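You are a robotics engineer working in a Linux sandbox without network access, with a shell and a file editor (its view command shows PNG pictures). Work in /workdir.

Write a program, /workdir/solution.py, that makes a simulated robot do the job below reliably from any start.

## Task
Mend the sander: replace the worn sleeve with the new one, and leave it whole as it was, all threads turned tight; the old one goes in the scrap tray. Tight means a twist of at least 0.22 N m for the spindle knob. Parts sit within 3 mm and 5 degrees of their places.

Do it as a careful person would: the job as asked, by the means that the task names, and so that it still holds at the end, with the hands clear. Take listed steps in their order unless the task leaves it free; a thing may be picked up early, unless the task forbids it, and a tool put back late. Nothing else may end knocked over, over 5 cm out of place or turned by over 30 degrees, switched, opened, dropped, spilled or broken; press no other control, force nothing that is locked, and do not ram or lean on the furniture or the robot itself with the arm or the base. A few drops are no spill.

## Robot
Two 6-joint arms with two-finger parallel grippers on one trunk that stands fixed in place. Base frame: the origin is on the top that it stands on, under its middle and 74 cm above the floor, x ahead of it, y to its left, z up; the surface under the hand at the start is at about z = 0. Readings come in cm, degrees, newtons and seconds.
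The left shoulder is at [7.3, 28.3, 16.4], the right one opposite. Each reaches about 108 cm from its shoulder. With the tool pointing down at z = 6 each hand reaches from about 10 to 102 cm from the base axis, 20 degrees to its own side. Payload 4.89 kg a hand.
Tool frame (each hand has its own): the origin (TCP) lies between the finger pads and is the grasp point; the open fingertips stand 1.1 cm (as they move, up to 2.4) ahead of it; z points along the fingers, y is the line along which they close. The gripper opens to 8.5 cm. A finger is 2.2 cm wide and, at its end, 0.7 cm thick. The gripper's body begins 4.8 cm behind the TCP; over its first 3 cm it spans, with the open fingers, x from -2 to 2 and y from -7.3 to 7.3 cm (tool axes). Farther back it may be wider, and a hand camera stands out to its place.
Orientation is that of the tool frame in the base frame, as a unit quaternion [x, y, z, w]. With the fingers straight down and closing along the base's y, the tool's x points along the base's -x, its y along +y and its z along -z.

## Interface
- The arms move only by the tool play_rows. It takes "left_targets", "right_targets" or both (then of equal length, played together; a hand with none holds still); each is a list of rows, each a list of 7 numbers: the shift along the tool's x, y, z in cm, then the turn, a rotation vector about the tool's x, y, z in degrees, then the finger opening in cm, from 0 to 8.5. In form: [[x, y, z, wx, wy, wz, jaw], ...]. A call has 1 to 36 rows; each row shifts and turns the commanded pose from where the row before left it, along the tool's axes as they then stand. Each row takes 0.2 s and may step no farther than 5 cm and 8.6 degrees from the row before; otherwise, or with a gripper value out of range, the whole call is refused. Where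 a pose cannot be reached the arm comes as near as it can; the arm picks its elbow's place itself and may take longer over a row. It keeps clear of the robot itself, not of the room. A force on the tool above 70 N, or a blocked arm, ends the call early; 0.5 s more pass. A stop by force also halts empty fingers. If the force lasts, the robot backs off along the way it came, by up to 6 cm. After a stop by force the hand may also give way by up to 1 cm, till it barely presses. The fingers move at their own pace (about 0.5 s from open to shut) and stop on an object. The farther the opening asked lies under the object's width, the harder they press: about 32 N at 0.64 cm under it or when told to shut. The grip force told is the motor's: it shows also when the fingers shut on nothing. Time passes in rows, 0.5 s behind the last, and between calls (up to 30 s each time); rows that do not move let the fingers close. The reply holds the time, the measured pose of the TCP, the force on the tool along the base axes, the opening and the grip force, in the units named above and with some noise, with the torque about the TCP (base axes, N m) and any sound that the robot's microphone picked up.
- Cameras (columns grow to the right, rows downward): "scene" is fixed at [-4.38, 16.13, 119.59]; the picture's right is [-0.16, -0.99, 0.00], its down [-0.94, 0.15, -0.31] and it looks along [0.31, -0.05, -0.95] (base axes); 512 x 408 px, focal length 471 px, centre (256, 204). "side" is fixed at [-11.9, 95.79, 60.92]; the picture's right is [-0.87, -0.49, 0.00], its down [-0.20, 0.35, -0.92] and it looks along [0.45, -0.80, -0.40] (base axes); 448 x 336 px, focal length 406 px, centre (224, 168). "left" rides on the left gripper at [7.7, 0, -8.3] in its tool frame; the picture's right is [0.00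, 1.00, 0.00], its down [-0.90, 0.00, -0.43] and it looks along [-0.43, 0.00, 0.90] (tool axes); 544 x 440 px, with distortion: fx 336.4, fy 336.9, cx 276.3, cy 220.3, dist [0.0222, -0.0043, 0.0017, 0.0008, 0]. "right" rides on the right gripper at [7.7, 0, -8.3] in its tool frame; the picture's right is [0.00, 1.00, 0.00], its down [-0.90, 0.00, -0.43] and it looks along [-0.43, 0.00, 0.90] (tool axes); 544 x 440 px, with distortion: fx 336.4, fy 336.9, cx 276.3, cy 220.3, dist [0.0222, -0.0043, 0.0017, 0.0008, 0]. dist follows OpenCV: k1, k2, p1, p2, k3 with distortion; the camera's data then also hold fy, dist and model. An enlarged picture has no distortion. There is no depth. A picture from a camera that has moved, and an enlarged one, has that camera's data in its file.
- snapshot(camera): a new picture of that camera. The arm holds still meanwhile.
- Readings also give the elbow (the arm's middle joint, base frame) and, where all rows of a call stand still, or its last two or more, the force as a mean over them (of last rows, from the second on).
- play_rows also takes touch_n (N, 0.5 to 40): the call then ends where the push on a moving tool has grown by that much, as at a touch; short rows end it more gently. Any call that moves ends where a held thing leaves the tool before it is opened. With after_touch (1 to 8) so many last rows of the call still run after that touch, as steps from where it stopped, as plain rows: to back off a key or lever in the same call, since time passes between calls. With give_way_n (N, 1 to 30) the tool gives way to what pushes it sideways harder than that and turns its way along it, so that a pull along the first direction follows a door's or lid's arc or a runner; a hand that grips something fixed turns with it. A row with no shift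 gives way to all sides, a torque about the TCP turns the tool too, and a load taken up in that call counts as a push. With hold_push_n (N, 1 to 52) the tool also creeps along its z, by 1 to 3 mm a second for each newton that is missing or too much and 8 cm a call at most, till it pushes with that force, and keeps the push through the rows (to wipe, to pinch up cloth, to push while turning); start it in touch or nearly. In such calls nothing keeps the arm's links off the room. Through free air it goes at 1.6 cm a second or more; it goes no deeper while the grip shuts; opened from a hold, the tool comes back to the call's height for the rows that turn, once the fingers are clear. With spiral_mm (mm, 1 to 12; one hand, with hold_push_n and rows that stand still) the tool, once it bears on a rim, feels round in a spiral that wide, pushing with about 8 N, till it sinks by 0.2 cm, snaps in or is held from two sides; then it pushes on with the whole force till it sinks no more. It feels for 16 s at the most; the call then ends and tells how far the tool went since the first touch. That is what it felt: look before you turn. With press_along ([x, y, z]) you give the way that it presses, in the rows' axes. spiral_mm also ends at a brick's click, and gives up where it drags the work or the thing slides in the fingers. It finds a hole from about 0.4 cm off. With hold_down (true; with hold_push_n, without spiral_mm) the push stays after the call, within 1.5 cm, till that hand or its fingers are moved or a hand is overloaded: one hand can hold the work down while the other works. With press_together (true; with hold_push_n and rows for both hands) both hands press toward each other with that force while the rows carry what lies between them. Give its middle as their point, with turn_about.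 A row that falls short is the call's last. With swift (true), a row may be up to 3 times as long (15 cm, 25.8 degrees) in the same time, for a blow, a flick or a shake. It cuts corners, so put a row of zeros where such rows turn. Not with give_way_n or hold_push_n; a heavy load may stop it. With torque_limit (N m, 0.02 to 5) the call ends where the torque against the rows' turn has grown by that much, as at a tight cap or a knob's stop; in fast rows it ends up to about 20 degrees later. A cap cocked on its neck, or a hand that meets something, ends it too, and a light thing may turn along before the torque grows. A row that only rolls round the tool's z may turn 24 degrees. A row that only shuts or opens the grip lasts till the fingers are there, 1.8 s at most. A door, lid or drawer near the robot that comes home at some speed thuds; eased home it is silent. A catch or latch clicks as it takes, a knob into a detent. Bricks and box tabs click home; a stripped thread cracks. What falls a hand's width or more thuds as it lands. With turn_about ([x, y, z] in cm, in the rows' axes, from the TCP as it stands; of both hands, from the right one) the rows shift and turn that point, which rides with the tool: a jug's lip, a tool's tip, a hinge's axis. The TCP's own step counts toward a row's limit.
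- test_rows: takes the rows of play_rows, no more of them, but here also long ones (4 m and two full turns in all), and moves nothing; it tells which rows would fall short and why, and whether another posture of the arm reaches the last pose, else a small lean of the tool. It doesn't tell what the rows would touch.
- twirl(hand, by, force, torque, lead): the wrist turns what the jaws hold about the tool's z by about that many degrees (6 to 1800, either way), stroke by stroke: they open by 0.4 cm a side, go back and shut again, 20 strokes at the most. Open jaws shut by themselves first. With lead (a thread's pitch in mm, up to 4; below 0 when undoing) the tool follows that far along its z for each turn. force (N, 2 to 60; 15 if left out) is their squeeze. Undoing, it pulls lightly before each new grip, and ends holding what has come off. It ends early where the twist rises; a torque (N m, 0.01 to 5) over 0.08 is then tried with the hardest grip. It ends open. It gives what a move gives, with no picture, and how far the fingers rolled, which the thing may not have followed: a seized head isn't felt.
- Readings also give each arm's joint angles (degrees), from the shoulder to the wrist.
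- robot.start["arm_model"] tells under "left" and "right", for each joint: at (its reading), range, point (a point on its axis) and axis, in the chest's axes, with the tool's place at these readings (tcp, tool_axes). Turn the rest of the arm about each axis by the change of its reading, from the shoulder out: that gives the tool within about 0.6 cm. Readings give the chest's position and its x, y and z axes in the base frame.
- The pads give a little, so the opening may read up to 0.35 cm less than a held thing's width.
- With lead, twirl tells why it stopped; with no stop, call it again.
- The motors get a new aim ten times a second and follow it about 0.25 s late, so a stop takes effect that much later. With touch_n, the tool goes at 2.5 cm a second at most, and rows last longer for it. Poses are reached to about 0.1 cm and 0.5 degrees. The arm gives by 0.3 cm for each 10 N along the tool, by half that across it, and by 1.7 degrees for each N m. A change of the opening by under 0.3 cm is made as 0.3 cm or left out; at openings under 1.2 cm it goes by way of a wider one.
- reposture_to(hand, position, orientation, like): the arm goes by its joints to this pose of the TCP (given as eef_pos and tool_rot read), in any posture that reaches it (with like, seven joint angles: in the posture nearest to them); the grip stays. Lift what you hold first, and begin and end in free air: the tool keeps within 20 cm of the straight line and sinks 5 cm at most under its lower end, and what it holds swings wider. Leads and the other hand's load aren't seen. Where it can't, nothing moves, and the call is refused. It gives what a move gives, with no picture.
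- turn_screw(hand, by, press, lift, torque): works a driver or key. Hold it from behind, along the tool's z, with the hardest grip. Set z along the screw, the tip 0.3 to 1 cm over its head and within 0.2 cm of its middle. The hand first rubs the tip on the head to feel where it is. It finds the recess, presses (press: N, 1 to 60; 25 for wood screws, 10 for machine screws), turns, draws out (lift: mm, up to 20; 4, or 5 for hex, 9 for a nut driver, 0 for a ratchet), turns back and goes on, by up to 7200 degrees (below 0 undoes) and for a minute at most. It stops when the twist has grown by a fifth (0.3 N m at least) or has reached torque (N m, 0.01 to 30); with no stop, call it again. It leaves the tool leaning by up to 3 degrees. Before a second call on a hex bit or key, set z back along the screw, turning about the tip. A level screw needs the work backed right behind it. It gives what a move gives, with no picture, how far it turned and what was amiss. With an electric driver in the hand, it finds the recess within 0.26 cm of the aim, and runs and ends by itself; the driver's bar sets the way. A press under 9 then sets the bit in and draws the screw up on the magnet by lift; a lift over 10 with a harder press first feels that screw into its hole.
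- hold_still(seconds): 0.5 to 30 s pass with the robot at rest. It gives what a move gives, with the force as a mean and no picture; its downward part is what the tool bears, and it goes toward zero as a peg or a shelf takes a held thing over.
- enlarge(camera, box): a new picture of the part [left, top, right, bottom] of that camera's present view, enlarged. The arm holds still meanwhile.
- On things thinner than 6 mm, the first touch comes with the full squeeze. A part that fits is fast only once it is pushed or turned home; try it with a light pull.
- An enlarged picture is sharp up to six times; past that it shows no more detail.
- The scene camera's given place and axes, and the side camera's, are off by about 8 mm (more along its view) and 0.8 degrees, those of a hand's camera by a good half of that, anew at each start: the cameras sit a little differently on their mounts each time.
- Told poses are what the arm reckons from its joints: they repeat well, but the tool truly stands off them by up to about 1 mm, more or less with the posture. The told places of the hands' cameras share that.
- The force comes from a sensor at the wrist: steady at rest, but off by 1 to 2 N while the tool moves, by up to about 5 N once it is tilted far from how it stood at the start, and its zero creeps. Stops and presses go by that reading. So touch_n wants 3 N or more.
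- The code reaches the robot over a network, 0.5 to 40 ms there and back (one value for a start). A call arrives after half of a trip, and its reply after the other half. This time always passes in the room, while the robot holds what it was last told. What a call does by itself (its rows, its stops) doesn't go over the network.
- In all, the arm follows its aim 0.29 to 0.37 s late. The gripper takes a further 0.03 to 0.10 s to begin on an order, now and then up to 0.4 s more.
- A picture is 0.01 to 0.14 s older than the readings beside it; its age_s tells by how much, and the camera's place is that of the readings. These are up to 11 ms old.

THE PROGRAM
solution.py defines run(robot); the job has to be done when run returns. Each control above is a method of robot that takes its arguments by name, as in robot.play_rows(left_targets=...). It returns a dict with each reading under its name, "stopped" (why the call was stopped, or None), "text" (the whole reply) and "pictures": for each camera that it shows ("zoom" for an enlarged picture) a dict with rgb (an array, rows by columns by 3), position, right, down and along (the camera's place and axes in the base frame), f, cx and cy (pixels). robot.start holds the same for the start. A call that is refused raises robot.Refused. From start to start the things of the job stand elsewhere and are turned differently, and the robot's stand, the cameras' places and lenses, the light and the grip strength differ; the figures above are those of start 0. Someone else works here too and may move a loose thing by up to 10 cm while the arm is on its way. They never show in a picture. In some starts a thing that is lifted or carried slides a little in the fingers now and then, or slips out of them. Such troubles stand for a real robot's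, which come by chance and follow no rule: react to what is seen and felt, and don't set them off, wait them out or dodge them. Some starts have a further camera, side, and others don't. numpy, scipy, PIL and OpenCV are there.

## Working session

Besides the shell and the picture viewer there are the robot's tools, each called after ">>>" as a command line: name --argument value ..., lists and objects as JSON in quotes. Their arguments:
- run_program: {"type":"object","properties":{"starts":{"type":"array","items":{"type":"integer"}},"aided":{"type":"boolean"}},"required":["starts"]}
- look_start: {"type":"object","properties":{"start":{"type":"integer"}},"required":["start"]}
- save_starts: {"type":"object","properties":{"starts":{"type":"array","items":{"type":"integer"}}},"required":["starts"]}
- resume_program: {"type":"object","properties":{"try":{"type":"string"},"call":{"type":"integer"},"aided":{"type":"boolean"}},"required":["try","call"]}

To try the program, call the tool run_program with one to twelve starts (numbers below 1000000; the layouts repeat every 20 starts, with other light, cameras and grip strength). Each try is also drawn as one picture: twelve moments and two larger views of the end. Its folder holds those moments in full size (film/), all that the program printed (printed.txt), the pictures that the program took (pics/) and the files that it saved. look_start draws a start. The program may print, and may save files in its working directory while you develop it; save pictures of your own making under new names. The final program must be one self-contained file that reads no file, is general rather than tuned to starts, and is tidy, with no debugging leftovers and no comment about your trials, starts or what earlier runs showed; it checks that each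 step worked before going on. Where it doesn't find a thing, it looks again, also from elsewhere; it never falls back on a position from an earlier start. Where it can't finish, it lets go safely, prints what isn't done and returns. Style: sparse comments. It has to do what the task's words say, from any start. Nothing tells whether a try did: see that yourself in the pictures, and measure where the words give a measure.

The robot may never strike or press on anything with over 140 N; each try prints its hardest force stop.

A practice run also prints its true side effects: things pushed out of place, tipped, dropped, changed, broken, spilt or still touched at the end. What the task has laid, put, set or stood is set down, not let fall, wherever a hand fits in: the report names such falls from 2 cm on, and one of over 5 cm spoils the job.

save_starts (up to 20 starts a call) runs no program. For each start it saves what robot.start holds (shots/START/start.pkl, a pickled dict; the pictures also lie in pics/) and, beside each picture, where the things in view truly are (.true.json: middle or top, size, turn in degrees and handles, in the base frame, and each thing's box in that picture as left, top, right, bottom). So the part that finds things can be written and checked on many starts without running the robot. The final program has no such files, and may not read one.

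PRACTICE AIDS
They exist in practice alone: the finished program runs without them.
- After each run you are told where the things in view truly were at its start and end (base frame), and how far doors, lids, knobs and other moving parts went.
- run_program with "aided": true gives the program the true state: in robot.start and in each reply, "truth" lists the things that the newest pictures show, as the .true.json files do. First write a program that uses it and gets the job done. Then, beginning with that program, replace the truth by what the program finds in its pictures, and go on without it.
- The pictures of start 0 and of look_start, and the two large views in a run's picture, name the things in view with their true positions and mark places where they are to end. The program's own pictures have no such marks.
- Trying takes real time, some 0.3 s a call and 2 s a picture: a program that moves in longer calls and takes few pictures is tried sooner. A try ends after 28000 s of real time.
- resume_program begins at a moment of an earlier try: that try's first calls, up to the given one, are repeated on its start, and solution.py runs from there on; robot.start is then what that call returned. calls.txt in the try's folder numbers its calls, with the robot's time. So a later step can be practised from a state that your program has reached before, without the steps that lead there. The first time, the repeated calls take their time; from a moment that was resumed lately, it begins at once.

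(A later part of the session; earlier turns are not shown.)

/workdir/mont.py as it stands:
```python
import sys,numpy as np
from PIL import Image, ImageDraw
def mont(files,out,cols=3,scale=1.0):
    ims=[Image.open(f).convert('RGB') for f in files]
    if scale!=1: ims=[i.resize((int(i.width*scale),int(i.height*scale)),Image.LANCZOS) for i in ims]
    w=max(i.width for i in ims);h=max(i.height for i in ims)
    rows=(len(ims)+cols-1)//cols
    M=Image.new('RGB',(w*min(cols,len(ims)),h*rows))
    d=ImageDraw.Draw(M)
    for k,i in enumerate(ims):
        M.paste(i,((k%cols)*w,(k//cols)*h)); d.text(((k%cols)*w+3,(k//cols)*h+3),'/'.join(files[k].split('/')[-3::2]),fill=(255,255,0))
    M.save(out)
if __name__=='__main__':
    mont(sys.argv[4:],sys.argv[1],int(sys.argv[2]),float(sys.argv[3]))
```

View /tmp/m.png

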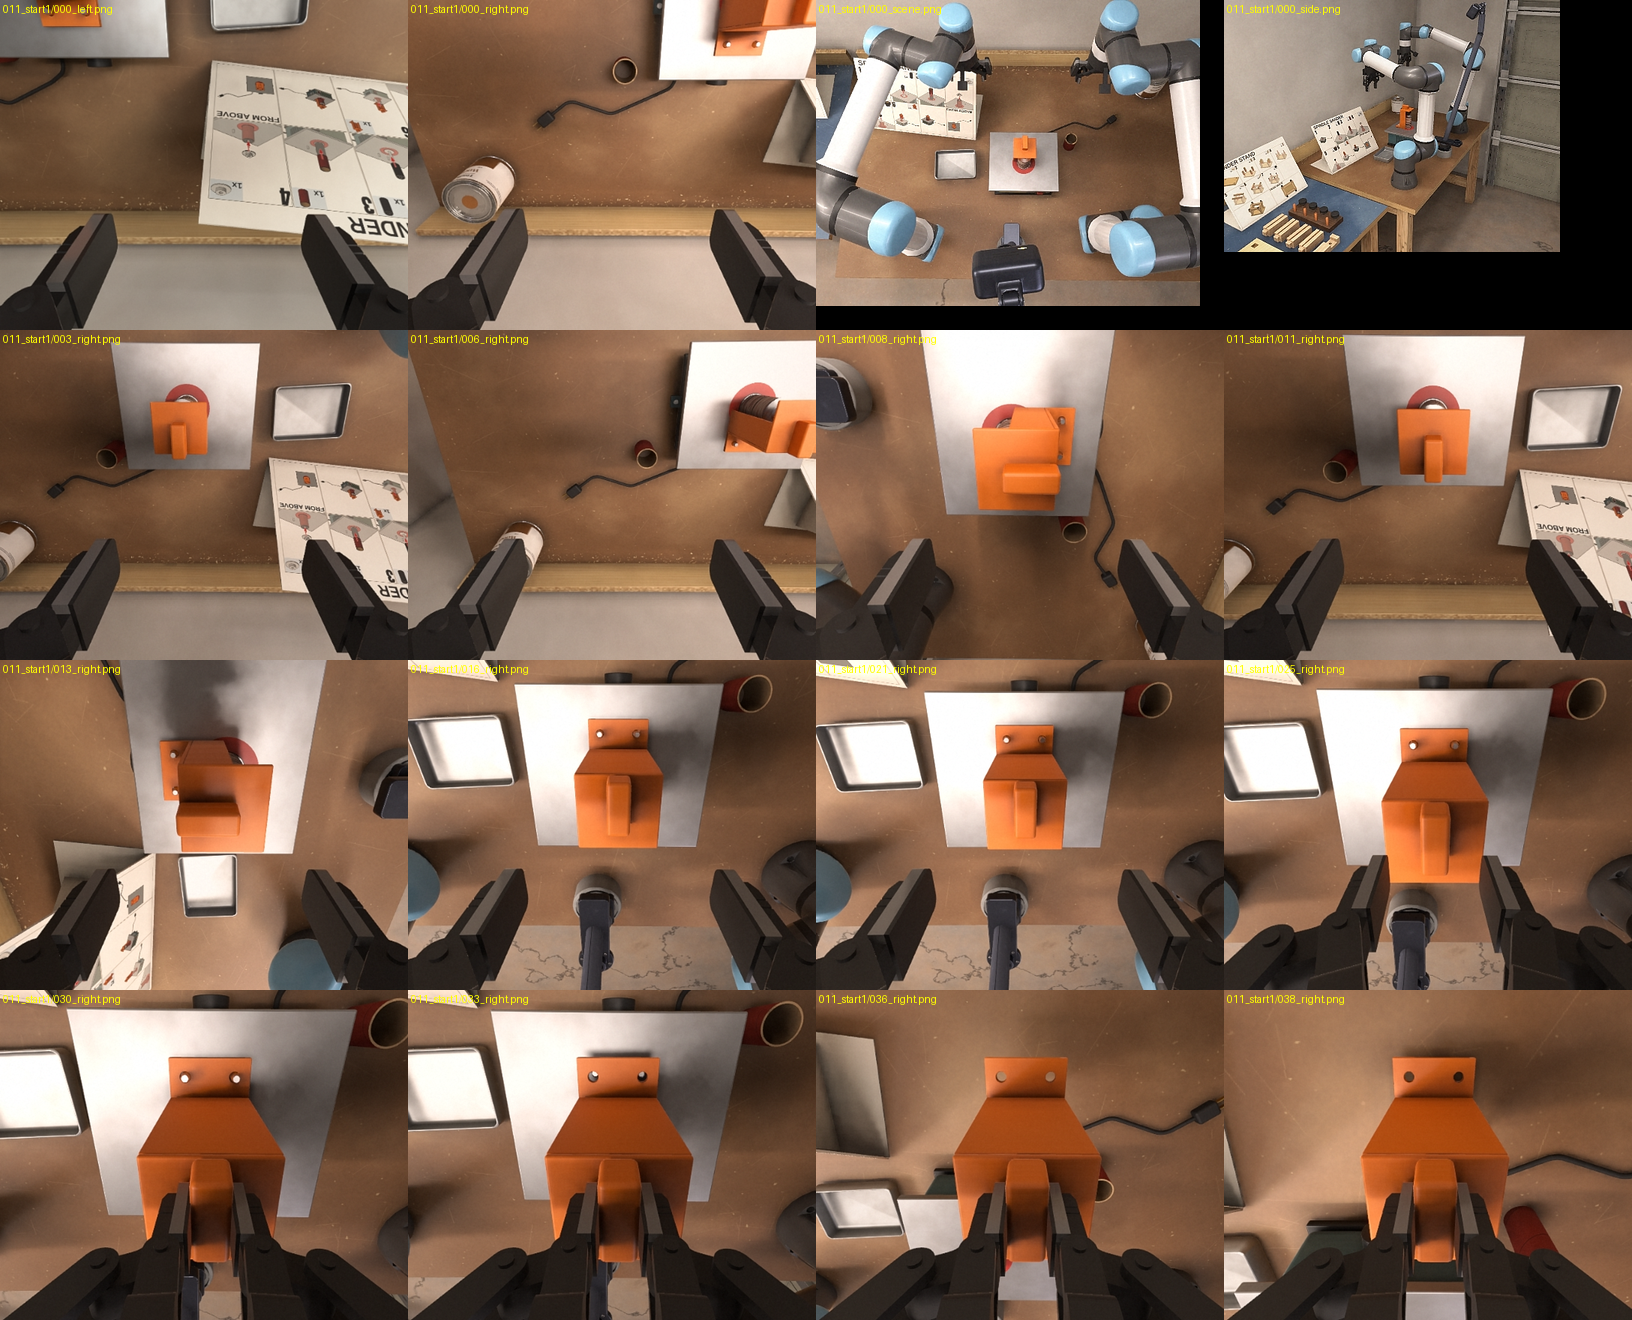

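```bash
cd /workdir; python3 mont.py /tmp/m.png 5 0.7 $(ls runs/011_start1/pics/*.png | tail -n +17 | head -25);  python3 mont.py /tmp/m2.png 5 0.7 $(ls runs/011_start1/pics/*.png | tail -n +42 | head -35); ls runs/011_start1/pics/*.png | wc -l
```

```text
80
```

View /tmp/m.png

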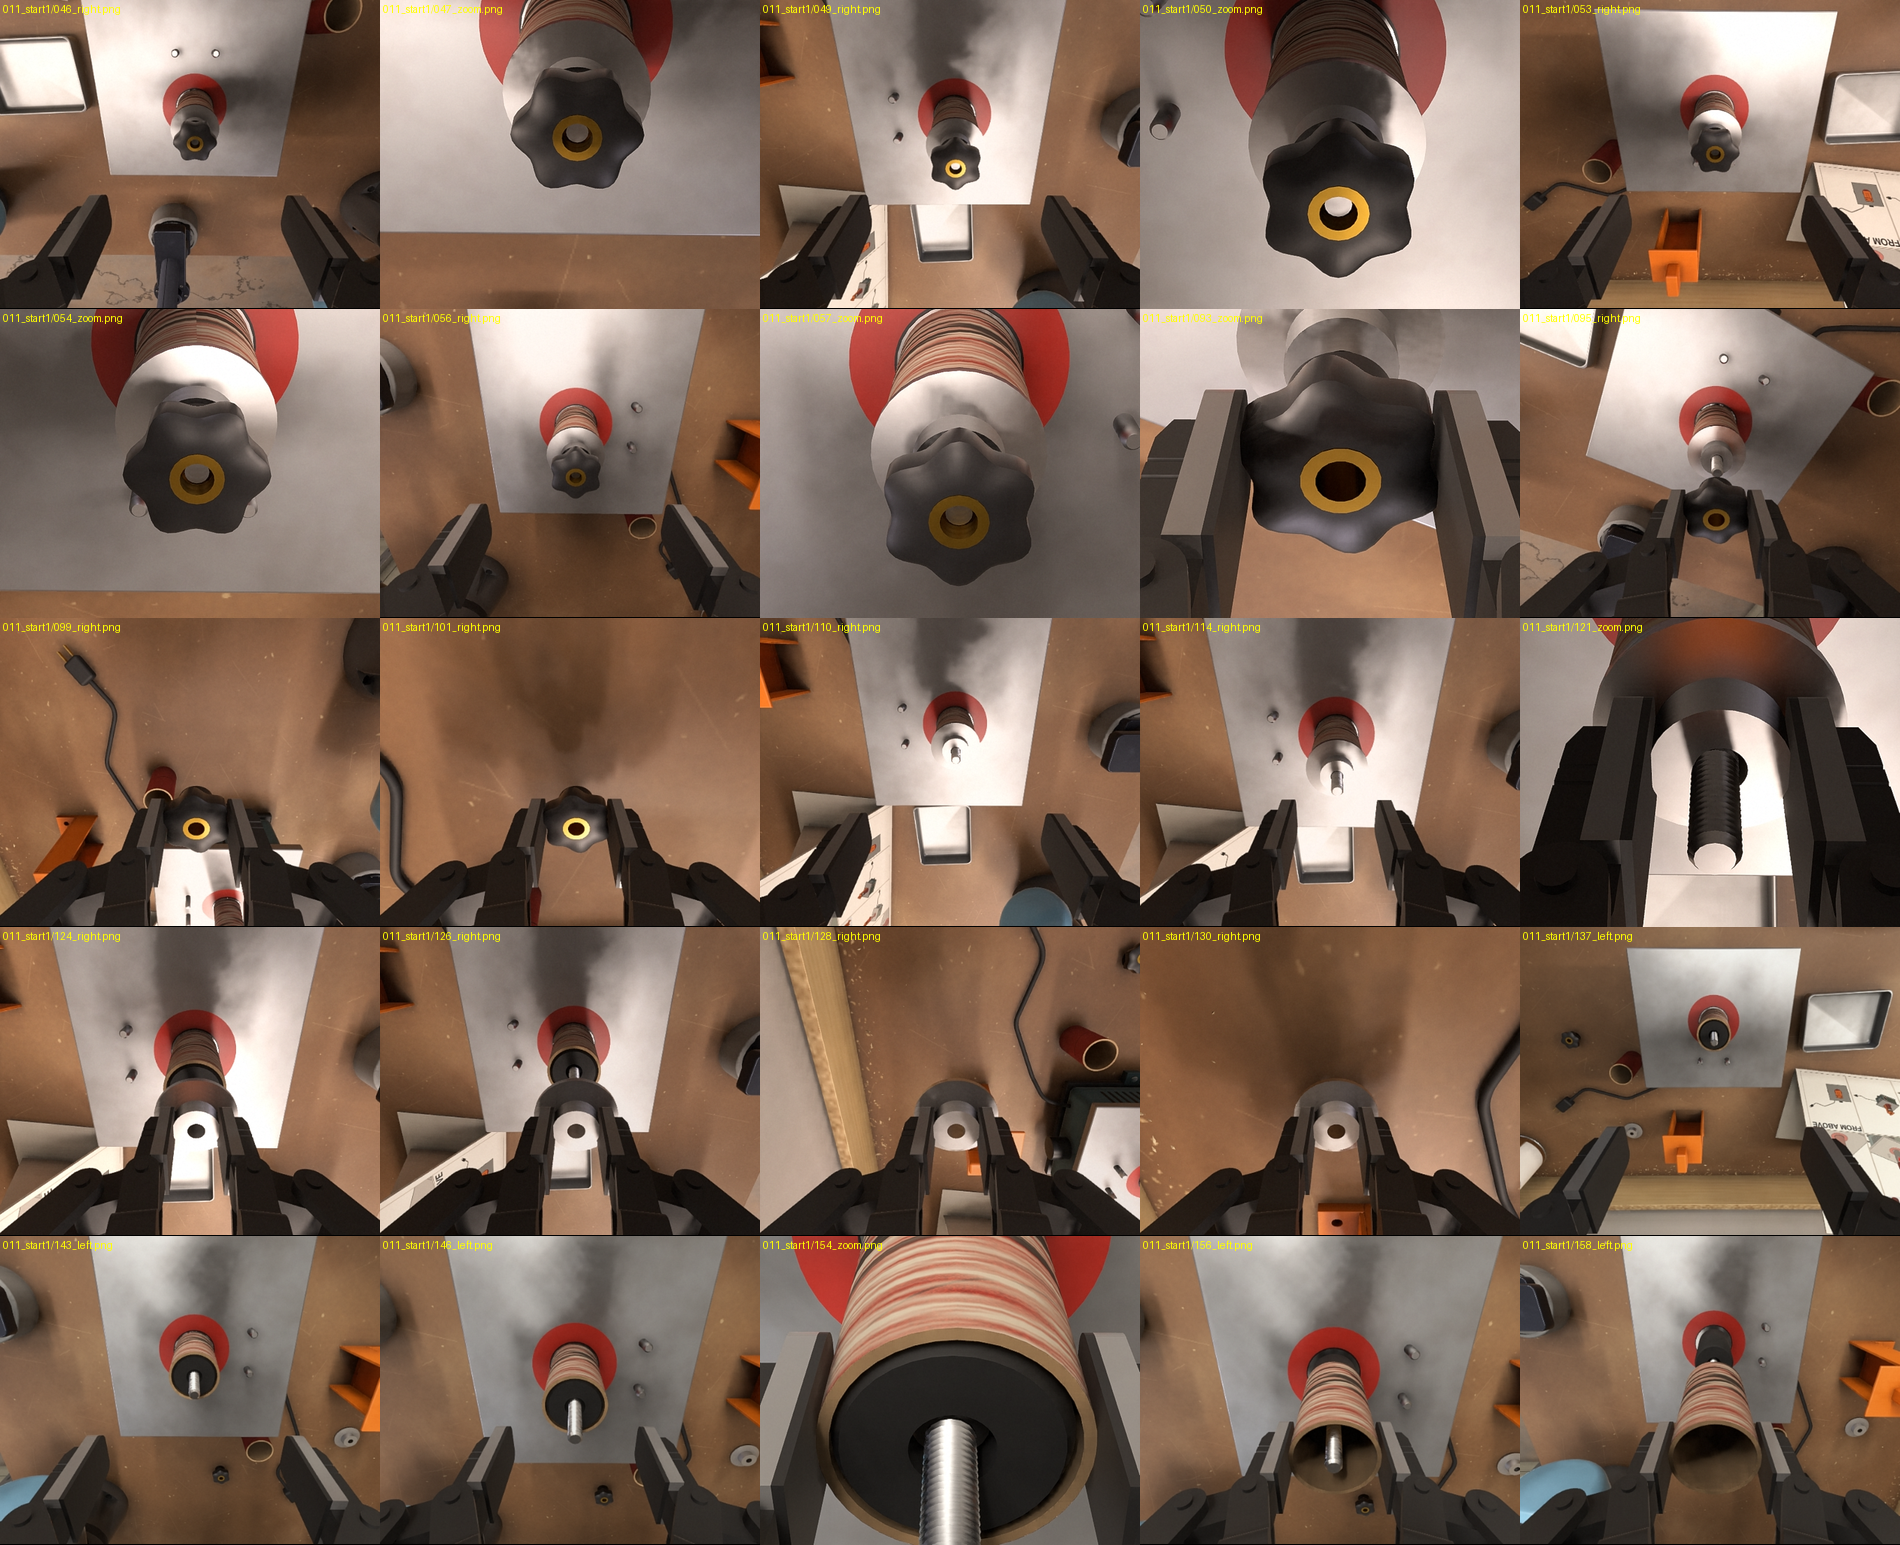

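View /tmp/m2.png

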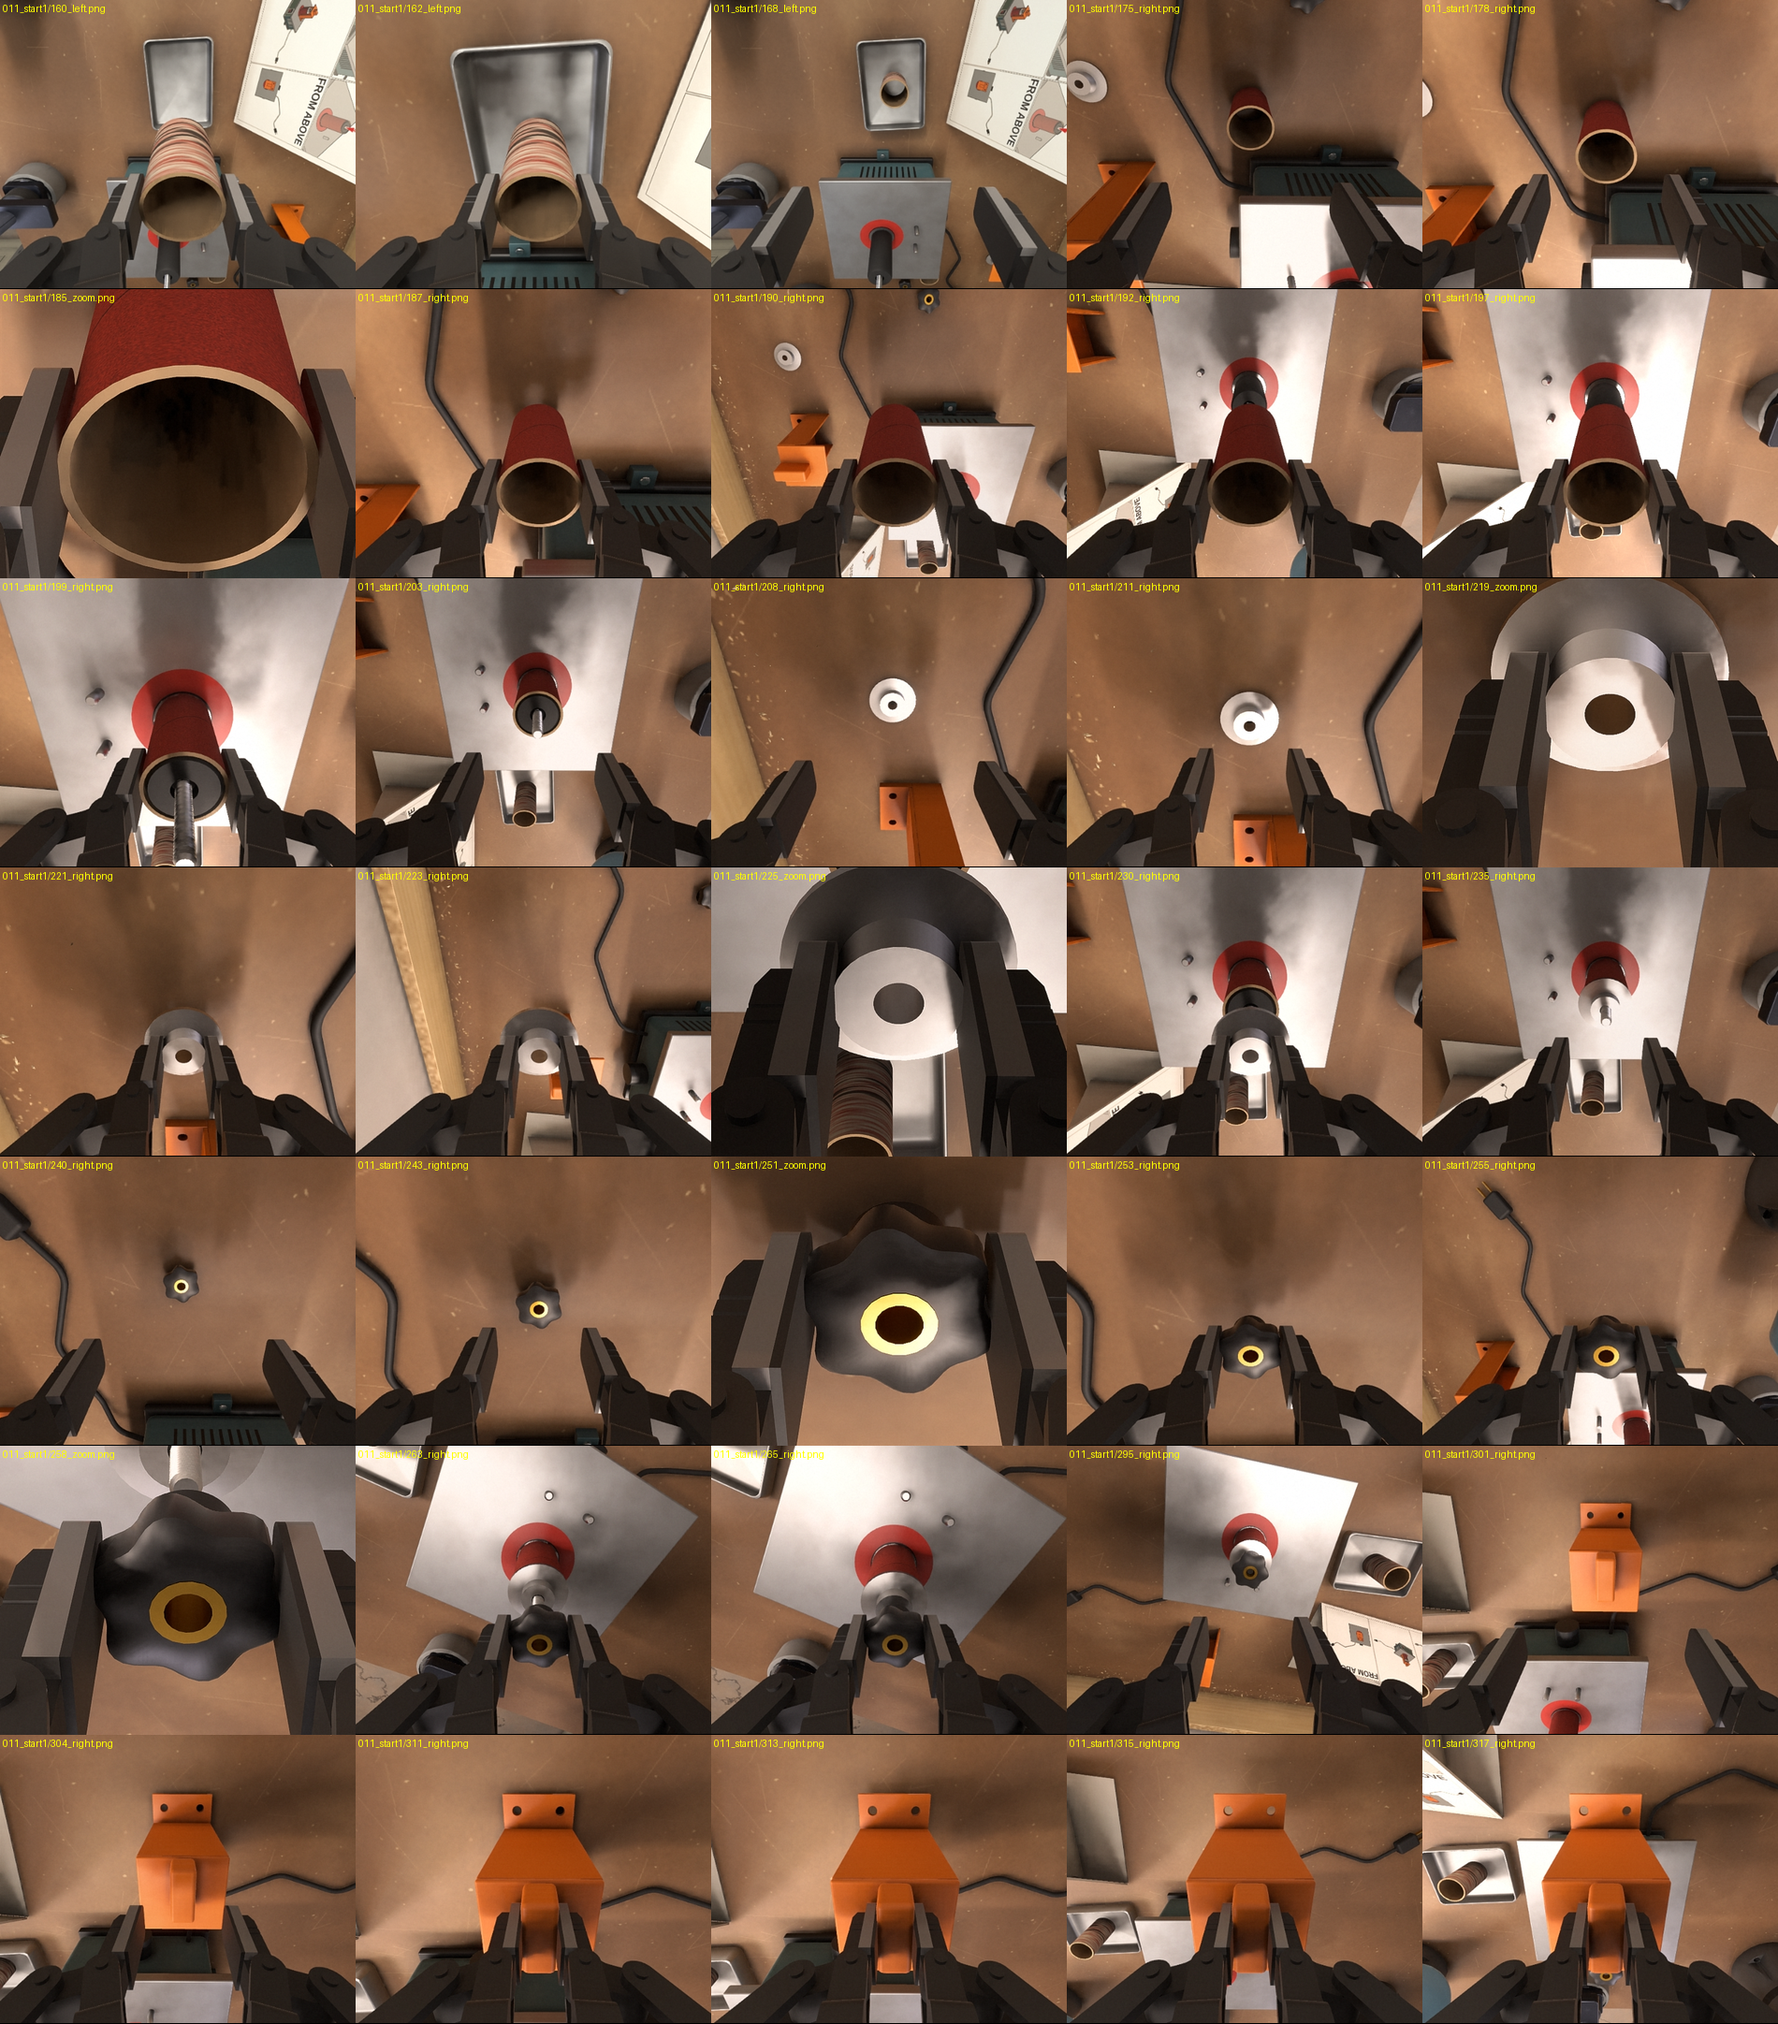

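```bash
cd /workdir; python3 mont.py /tmp/m.png 5 0.65 $(for s in $(seq 0 19); do echo shots/$s/pics/000_right.png; done); cat runs/011_start1/pics/047_zoom.json; cat runs/011_start1/pics/046_right.json; python3 -c "
import pickle
d=pickle.load(open('shots/1/start.pkl','rb'))
print(d['arm_model']['right']); print({k:v for k,v in d['pictures']['right'].items() if k!='rgb'})"
```

```text
{"position": [35.81, -3.96, 40.37], "right": [0.0048, -1.0, 0.0002], "down": [-0.903, -0.0042, 0.4296], "along": [-0.4296, -0.0023, -0.903], "f": 1018.1, "cx": 273.0, "cy": 243.0, "age_s": 0.028}{"position": [35.81, -3.96, 40.37], "right": [0.0048, -1.0, 0.0003], "down": [-0.9031, -0.0041, 0.4293], "along": [-0.4293, -0.0023, -0.9031], "f": 336.4, "cx": 276.3, "cy": 220.3, "fy": 336.9, "dist": [0.0222, -0.0043, 0.0017, 0.0008, 0], "model": "radial", "age_s": 0.042}{'at': [8.94, -11.93, 0.0, 82.28, 70.34, 89.99, 9.0], 'range': [[-170.0, 170.0], [-95.0, 112.0], [0.0, 0.0], [2.0, 164.0], [-66.0, 273.0], [-170.0, 170.0], [-175.0, 175.0]], 'point': [[6.0, -42.0, 0.0], [3.86, -28.37, 0.0], [3.86, -28.37, 0.0], [-2.79, -42.67, 41.59], [33.68, -36.94, 54.77], [31.71, -24.39, 54.77], [41.58, -22.84, 44.77]], 'axis': [[0.0, 0.0, 1.0], [-0.1554, 0.9878, 0.0], [0.0, 0.0, 0.0], [-0.1554, 0.9878, 0.0], [0.1554, -0.9878, 0.0], [-0.9878, -0.1554, 0.0001], [-0.0001, 0.0001, -1.0]], 'slides': [False, False, False, False, False, False, False], 'tcp': [41.58, -22.83, 30.56], 'tool_axes': [[-1.0, 0.001, 0.0001], [0.001, 1.0, 0.0001], [-0.0001, 0.0001, -1.0]]}
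{'position': array([ 33.89, -22.79,  55.3 ]), 'right': array([1.9e-03, 1.0e+00, 9.0e-04]), 'down': array([ 0.903 , -0.0021,  0.4296]), 'along': array([ 0.4296,  0.    , -0.903 ]), 'f': 336.4, 'cx': 276.3, 'cy': 220.3, 'fy': 336.9, 'dist': array([ 0.0222, -0.0043,  0.0017,  0.0008,  0.    ]), 'model': 'radial', 'age_s': 0.034}
```

View /tmp/m.png

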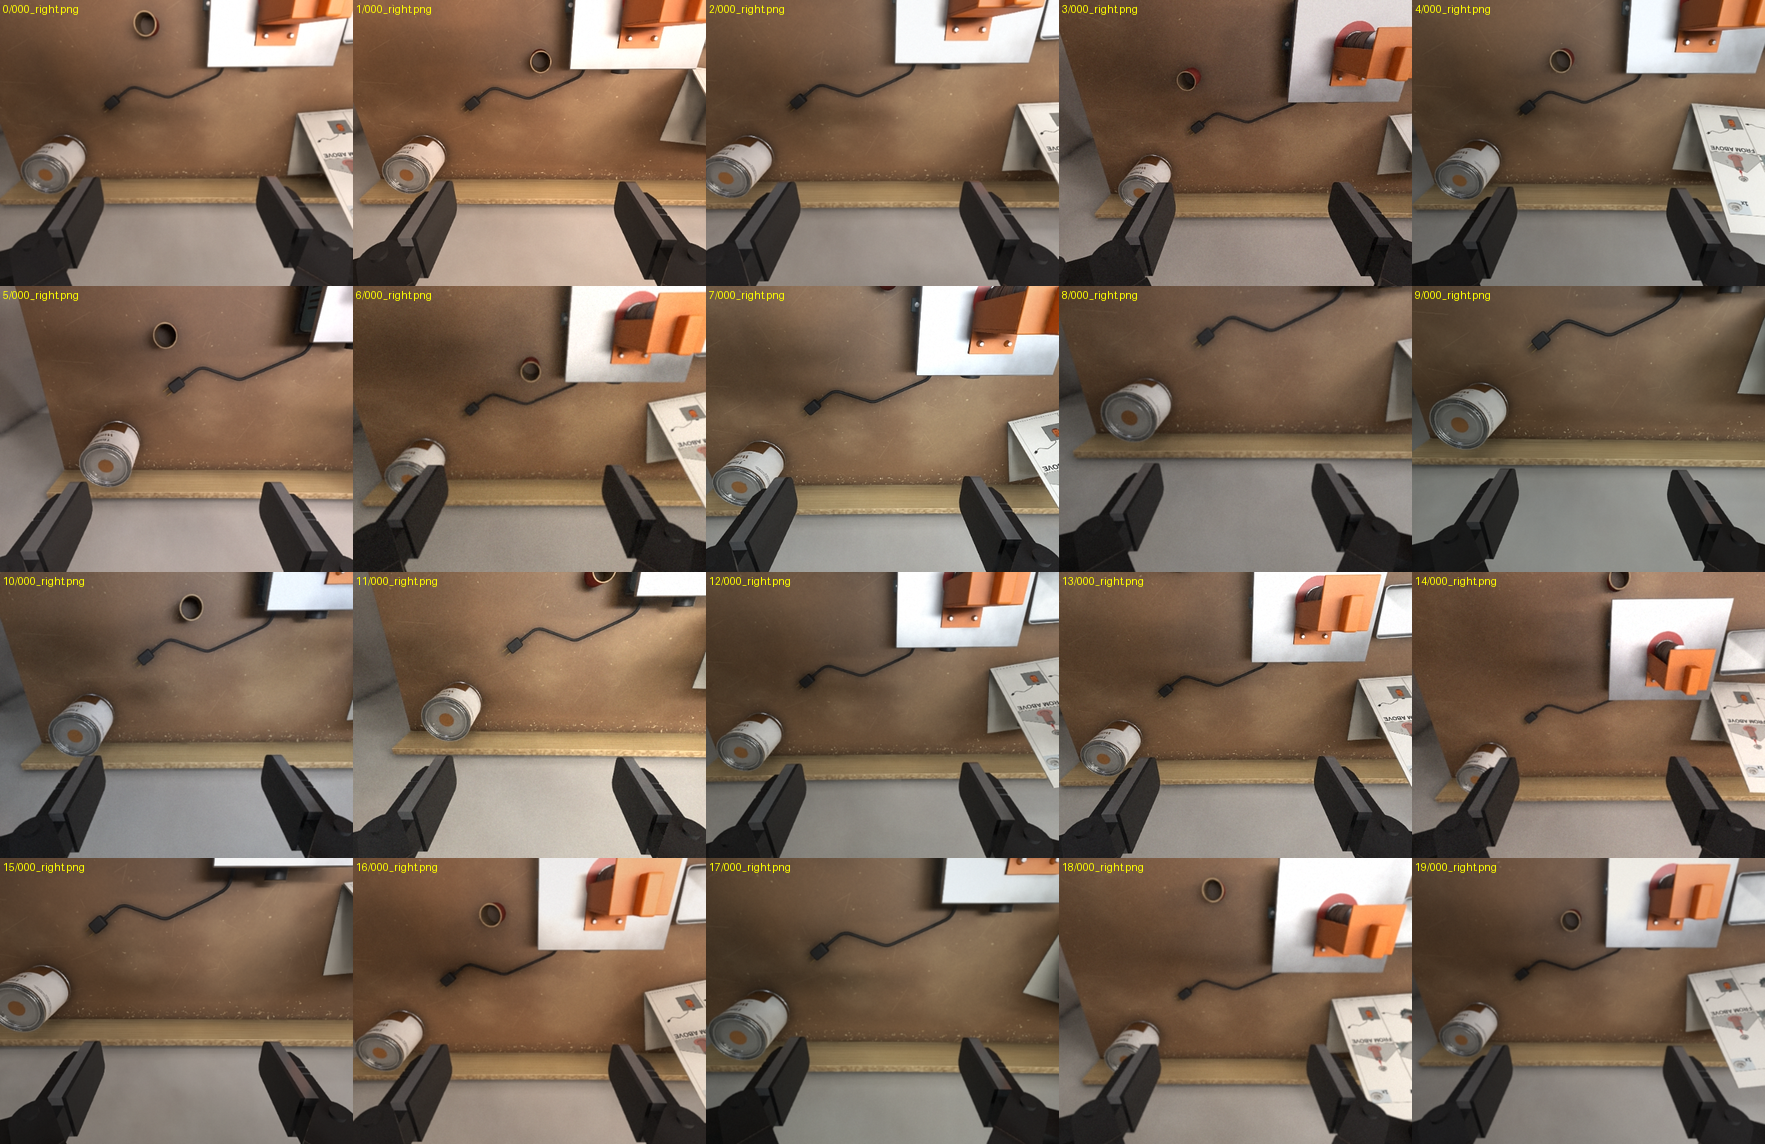

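```bash
cd /workdir; cat > dev/io_.py <<'EOF'
import json,glob,numpy as np,cv2
from PIL import Image
def load(f):
    d=json.load(open(f[:-4]+'.json')); d['rgb']=np.array(Image.open(f).convert('RGB'))
    for k in('position','right','down','along','dist'):
        if k in d: d[k]=np.array(d[k],float)
    d['file']=f
    return d
def things(s):
    T={}
    for f in glob.glob(f'/workdir/shots/{s%20}/pics/*.true.json'):
        for t in json.load(open(f))['things']: T[t['name']]=t
    return T
EOF
cat > /tmp/cs.py <<'EOF'
import sys; sys.path.insert(0,'/workdir/dev')
from io_ import *
import matplotlib
EOF
python3 /tmp/cs.py; ls runs/012_start4/pics | head -30 | tr '\n' ' '; head -c 1500 runs/011_start1/calls.txt; cat dev/e7.py | head -40
```

```text
000_left.json 000_left.png 000_right.json 000_right.png 000_scene.json 000_scene.png 000_side.json 000_side.png 006_right.json 006_right.png 013_right.json 013_right.png 020_right.json 020_right.png 028_right.json 028_right.png 035_right.json 035_right.png 042_right.json 042_right.png 049_right.json 049_right.png 057_right.json 057_right.png 064_right.json 064_right.png 072_right.json 072_right.png 079_right.json 079_right.png 1 2.7 s play_rows
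2 4.7 s play_rows
3 4.7 s snapshot
4 6.7 s play_rows
5 6.7 s snapshot
6 9.8 s play_rows
7 9.8 s snapshot
8 12.8 s play_rows
9 12.8 s snapshot
10 15.9 s play_rows
11 15.9 s snapshot
12 18.9 s play_rows
13 18.9 s snapshot
14 19.7 s play_rows
15 20.5 s play_rows
16 21.3 s play_rows
17 22.1 s play_rows
18 22.2 s snapshot
19 23.2 s play_rows
20 24.3 s play_rows
21 24.3 s snapshot
22 25.2 s play_rows
23 26.4 s play_rows
24 27.2 s play_rows
25 28.2 s play_rows
26 28.2 s snapshot
27 29.6 s play_rows
28 29.6 s snapshot
29 30.9 s play_rows
30 32.3 s play_rows
31 32.3 s snapshot
32 33.7 s play_rows
33 33.7 s snapshot
34 36.6 s play_rows
35 37.7 s play_rows
36 39.3 s play_rows
37 40.3 s play_rows
38 42.3 s play_rows
39 42.3 s snapshot
40 42.3 s enlarge
41 45.3 s play_rows
42 45.3 s snapshot
43 45.3 s enlarge
44 48.4 s play_rows
45 48.4 s snapshot
46 48.4 s enlarge
47 51.4 s play_rows
48 51.4 s snapshot
49 51.4 s enlarge
50 52.6 s play_rows
51 54.2 s play_rows
52 55.5 s play_rows
53 56.3 s play_rows
54 57.1 s play_rows
55 57.9 s play_rows
56 59.5 s play_rows
57 62.9 s play_rows
58 67.7 s play_rows
59 71.1 s play_rows
60 76.0 s play_rows
61 79.5 s play_rows
62 84.7 s play_rows
63 88.1 s play_rows
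64 93.3 s play_rows
65 96.8 s play_rows
66 98.0 s play_rows
67 103.4 s play_rows
68 106.8 s play_rows
69 107.9 s play_rows
70 113.8 s play_rows
71 117.2 s play_rows
72 118.6 s play_rows
73 123.5 s play_rows
74 126.9 s play_rows
75 128.1 s play_rows
76 128.1 s enlarge
77 129.5 s pdef run(robot):
    st=dict(robot.start)
    A=Arm(robot,'right',st);L=Arm(robot,'left',st)
    P=lambda xy,z:np.array([xy[0],xy[1],z])
    c=np.array(truth(st,'worn sleeve')['centre'][:2])
    n='new sleeve';q=np.array(truth(st,n)['centre'][:2])
    home=np.array([c[0]+3,c[1]-24]);home[0]=max(home[0],32)
    out=[]
    def off():
        t=truth(A.robot.snapshot(camera='right'),n);return A.R.T@(np.array(t['centre'])-A.p),t['tilt']
    A.go(P(q,40),90)
    for k in range(7):
        try:
            A.grip(6.3);A.go(P(q,14),90);A.go(P(q,5.5),90,touch_n=8) if False else A.go(P(q,5.5),90)
            t=truth(A.robot.snapshot(camera='right'),n)
            if t is None or np.linalg.norm(t['centre'][:2]-q)>.7:
                A.go(P(q,25));t=truth(A.robot.snapshot(camera='right'),n);out.append(('moved',k,t['centre']));q=np.array(t['centre'][:2]);A.go(P(q,25));continue
            A.grip(3.9);o0=A.R.T@(np.array(t['centre'])-A.p);tag='up'
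            A.go(P(q,27),step=3);tag='across';A.go(P(home+[0,6],27),step=2);A.go(P(home,27),step=2);tag='down';A.go(P(home,9),step=3)
            o,tl=off()
            if np.linalg.norm(o-o0)>.25 or tl>1: out.append(('slid',k,(o-o0).round(2).tolist(),tl))
            A.by([0,0,-4],step=.4,touch_n=3);A.grip(6.3);q=A.p[:2]+(A.R@o)[:2]
        except Lost:
            p=A.p;A.grip(8.5);A.go(P(A.p,30));t=truth(A.robot.snapshot(camera='right'),n)
            out.append(('lost',k,tag,p.tolist(),t and (t['centre'],t['tilt'])))
            if t is None or t['tilt']>10: break
            q=np.array(t['centre'][:2]);A.go(P(q,30))
    A.go(P(A.p,30));print('RESULT',out)Traceback (most recent call last):
  File "/tmp/cs.py", line 3, in <module>
    import matplotlib
ModuleNotFoundError: No module named 'matplotlib'
```

```bash
mkdir -p /workdir/src; cd /workdir; cat > /tmp/cs.py <<'EOF'
import sys; sys.path.insert(0,'/workdir/dev')
from io_ import *
# log-chroma scatter per start
out=[]
for s in (0,1,2,3,5,9):
    H=np.zeros((300,300))
    for f in sorted(glob.glob(f'/workdir/runs/011_start{s}/pics/*_right.png'))[:8]:
        a=cv2.GaussianBlur(load(f)['rgb'].astype(np.float32),(0,0),1)+4
        m=(a.max(2)<250)&(a.max(2)>35)
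        x=np.log(a[...,0]/a[...,1])[m];y=np.log(a[...,1]/a[...,2])[m]
        H+=np.histogram2d(y,x,300,[[-.5,2],[-.5,2]])[0]
    im=cv2.applyColorMap((np.clip(np.log1p(H)/7,0,1)*255).astype(np.uint8),cv2.COLORMAP_INFERNO)[::-1].copy()
    im=cv2.resize(im,(600,600),interpolation=cv2.INTER_NEAREST)
    for v in(0,.5,1,1.5):
        p=int((v+.5)*240);cv2.line(im,(p,0),(p,600),(90,90,90));cv2.line(im,(0,600-p),(600,600-p),(90,90,90))
    cv2.putText(im,str(s),(5,20),0,.7,(255,255,255));out.append(im)
cv2.imwrite('/tmp/m.png',np.vstack([np.hstack(out[:3]),np.hstack(out[3:])]))
for s in range(20):
  o=[]
  for h in('left','right'):
    a=load(f'/workdir/shots/{s}/pics/000_{h}.png')['rgb'].astype(np.float32)+4
    x=np.log(a[...,0]/a[...,1]);y=np.log(a[...,1]/a[...,2]);m=(x>.15)&(x<.65)&(y>.15)&(y<.7);m[270:]=0
    fm=np.zeros_like(m);fm[390:,:60]=1;fm[390:,-60:]=1
    o+=[np.median(x[m]),np.median(y[m]),np.median(a[...,1][m]),np.log(a[...,0][fm].mean()/a[...,1][fm].mean()),np.log(a[...,1][fm].mean()/a[...,2][fm].mean()),a[...,1][fm].mean()]
  print(s,np.round(o,2).tolist())
EOF
python3 /tmp/cs.py | sed 's/\(\.[0-9][0-9]\)[0-9]*/\1/g'
```

```text
0 [0.25, 0.25, 100.0, 0.05, -0.00, 34.00, 0.31, 0.31, 93.0, 0.09, 0.01, 40.40]
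1 [0.28, 0.33, 83.0, 0.10, 0.07, 37.38, 0.36, 0.36, 95.0, 0.15, 0.09, 44.02]
2 [0.25, 0.28, 110.0, 0.07, 0.01, 38.52, 0.28, 0.30, 92.0, 0.05, -0.0, 40.18]
3 [0.27, 0.27, 86.0, 0.05, 0.00, 48.09, 0.31, 0.30, 75.0, 0.10, 0.03, 39.11]
4 [0.17, 0.23, 82.0, -0.05, -0.01, 32.77, 0.23, 0.28, 82.0, 0.01, 0.00, 41.56]
5 [0.27, 0.27, 74.0, 0.07, 0.00, 36.09, 0.28, 0.25, 98.0, 0.07, 0.01, 77.19]
6 [0.23, 0.30, 86.0, 0.01, 0.01, 29.05, 0.30, 0.34, 85.0, 0.09, 0.05, 32.36]
7 [0.18, 0.23, 96.0, -0.0, 0.00, 58.83, 0.21, 0.25, 101.0, -0.0, -0.0, 54.91]
8 [0.23, 0.23, 86.0, 0.05, -0.0, 28.56, 0.23, 0.25, 88.0, 0.05, 0.01, 27.70]
9 [0.21, 0.25, 79.0, 0.00, -0.01, 30.05, 0.20, 0.27, 84.0, 0.0, 0.01, 32.81]
10 [0.25, 0.25, 92.0, 0.03, -0.00, 30.05, 0.21, 0.23, 93.0, 0.00, -0.02, 38.06]
11 [0.23, 0.33, 77.0, 0.01, 0.02, 30.30, 0.25, 0.30, 121.0, 0.05, 0.02, 49.84]
12 [0.18, 0.25, 88.0, 0.00, 0.00, 27.79, 0.23, 0.28, 81.0, 0.01, 0.01, 53.59]
13 [0.25, 0.28, 93.0, 0.05, 0.00, 36.61, 0.27, 0.30, 89.0, 0.02, -0.00, 44.15]
14 [0.27, 0.27, 74.0, 0.07, 0.03, 30.29, 0.30, 0.28, 81.0, 0.07, 0.01, 40.59]
15 [0.27, 0.31, 80.0, 0.10, 0.02, 26.29, 0.25, 0.28, 85.0, 0.07, 0.02, 34.02]
16 [0.33, 0.34, 98.0, 0.14, 0.09, 44.43, 0.33, 0.34, 87.0, 0.10, 0.05, 43.36]
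17 [0.25, 0.30, 87.0, 0.05, 0.05, 27.92, 0.23, 0.30, 86.0, 0.05, 0.05, 26.53]
18 [0.31, 0.31, 65.0, 0.10, 0.05, 29.31, 0.28, 0.30, 84.0, 0.05, 0.03, 51.45]
19 [0.21, 0.23, 92.0, 0.00, -0.02, 52.11, 0.27, 0.28, 78.0, 0.02, 0.0, 47.56]
```

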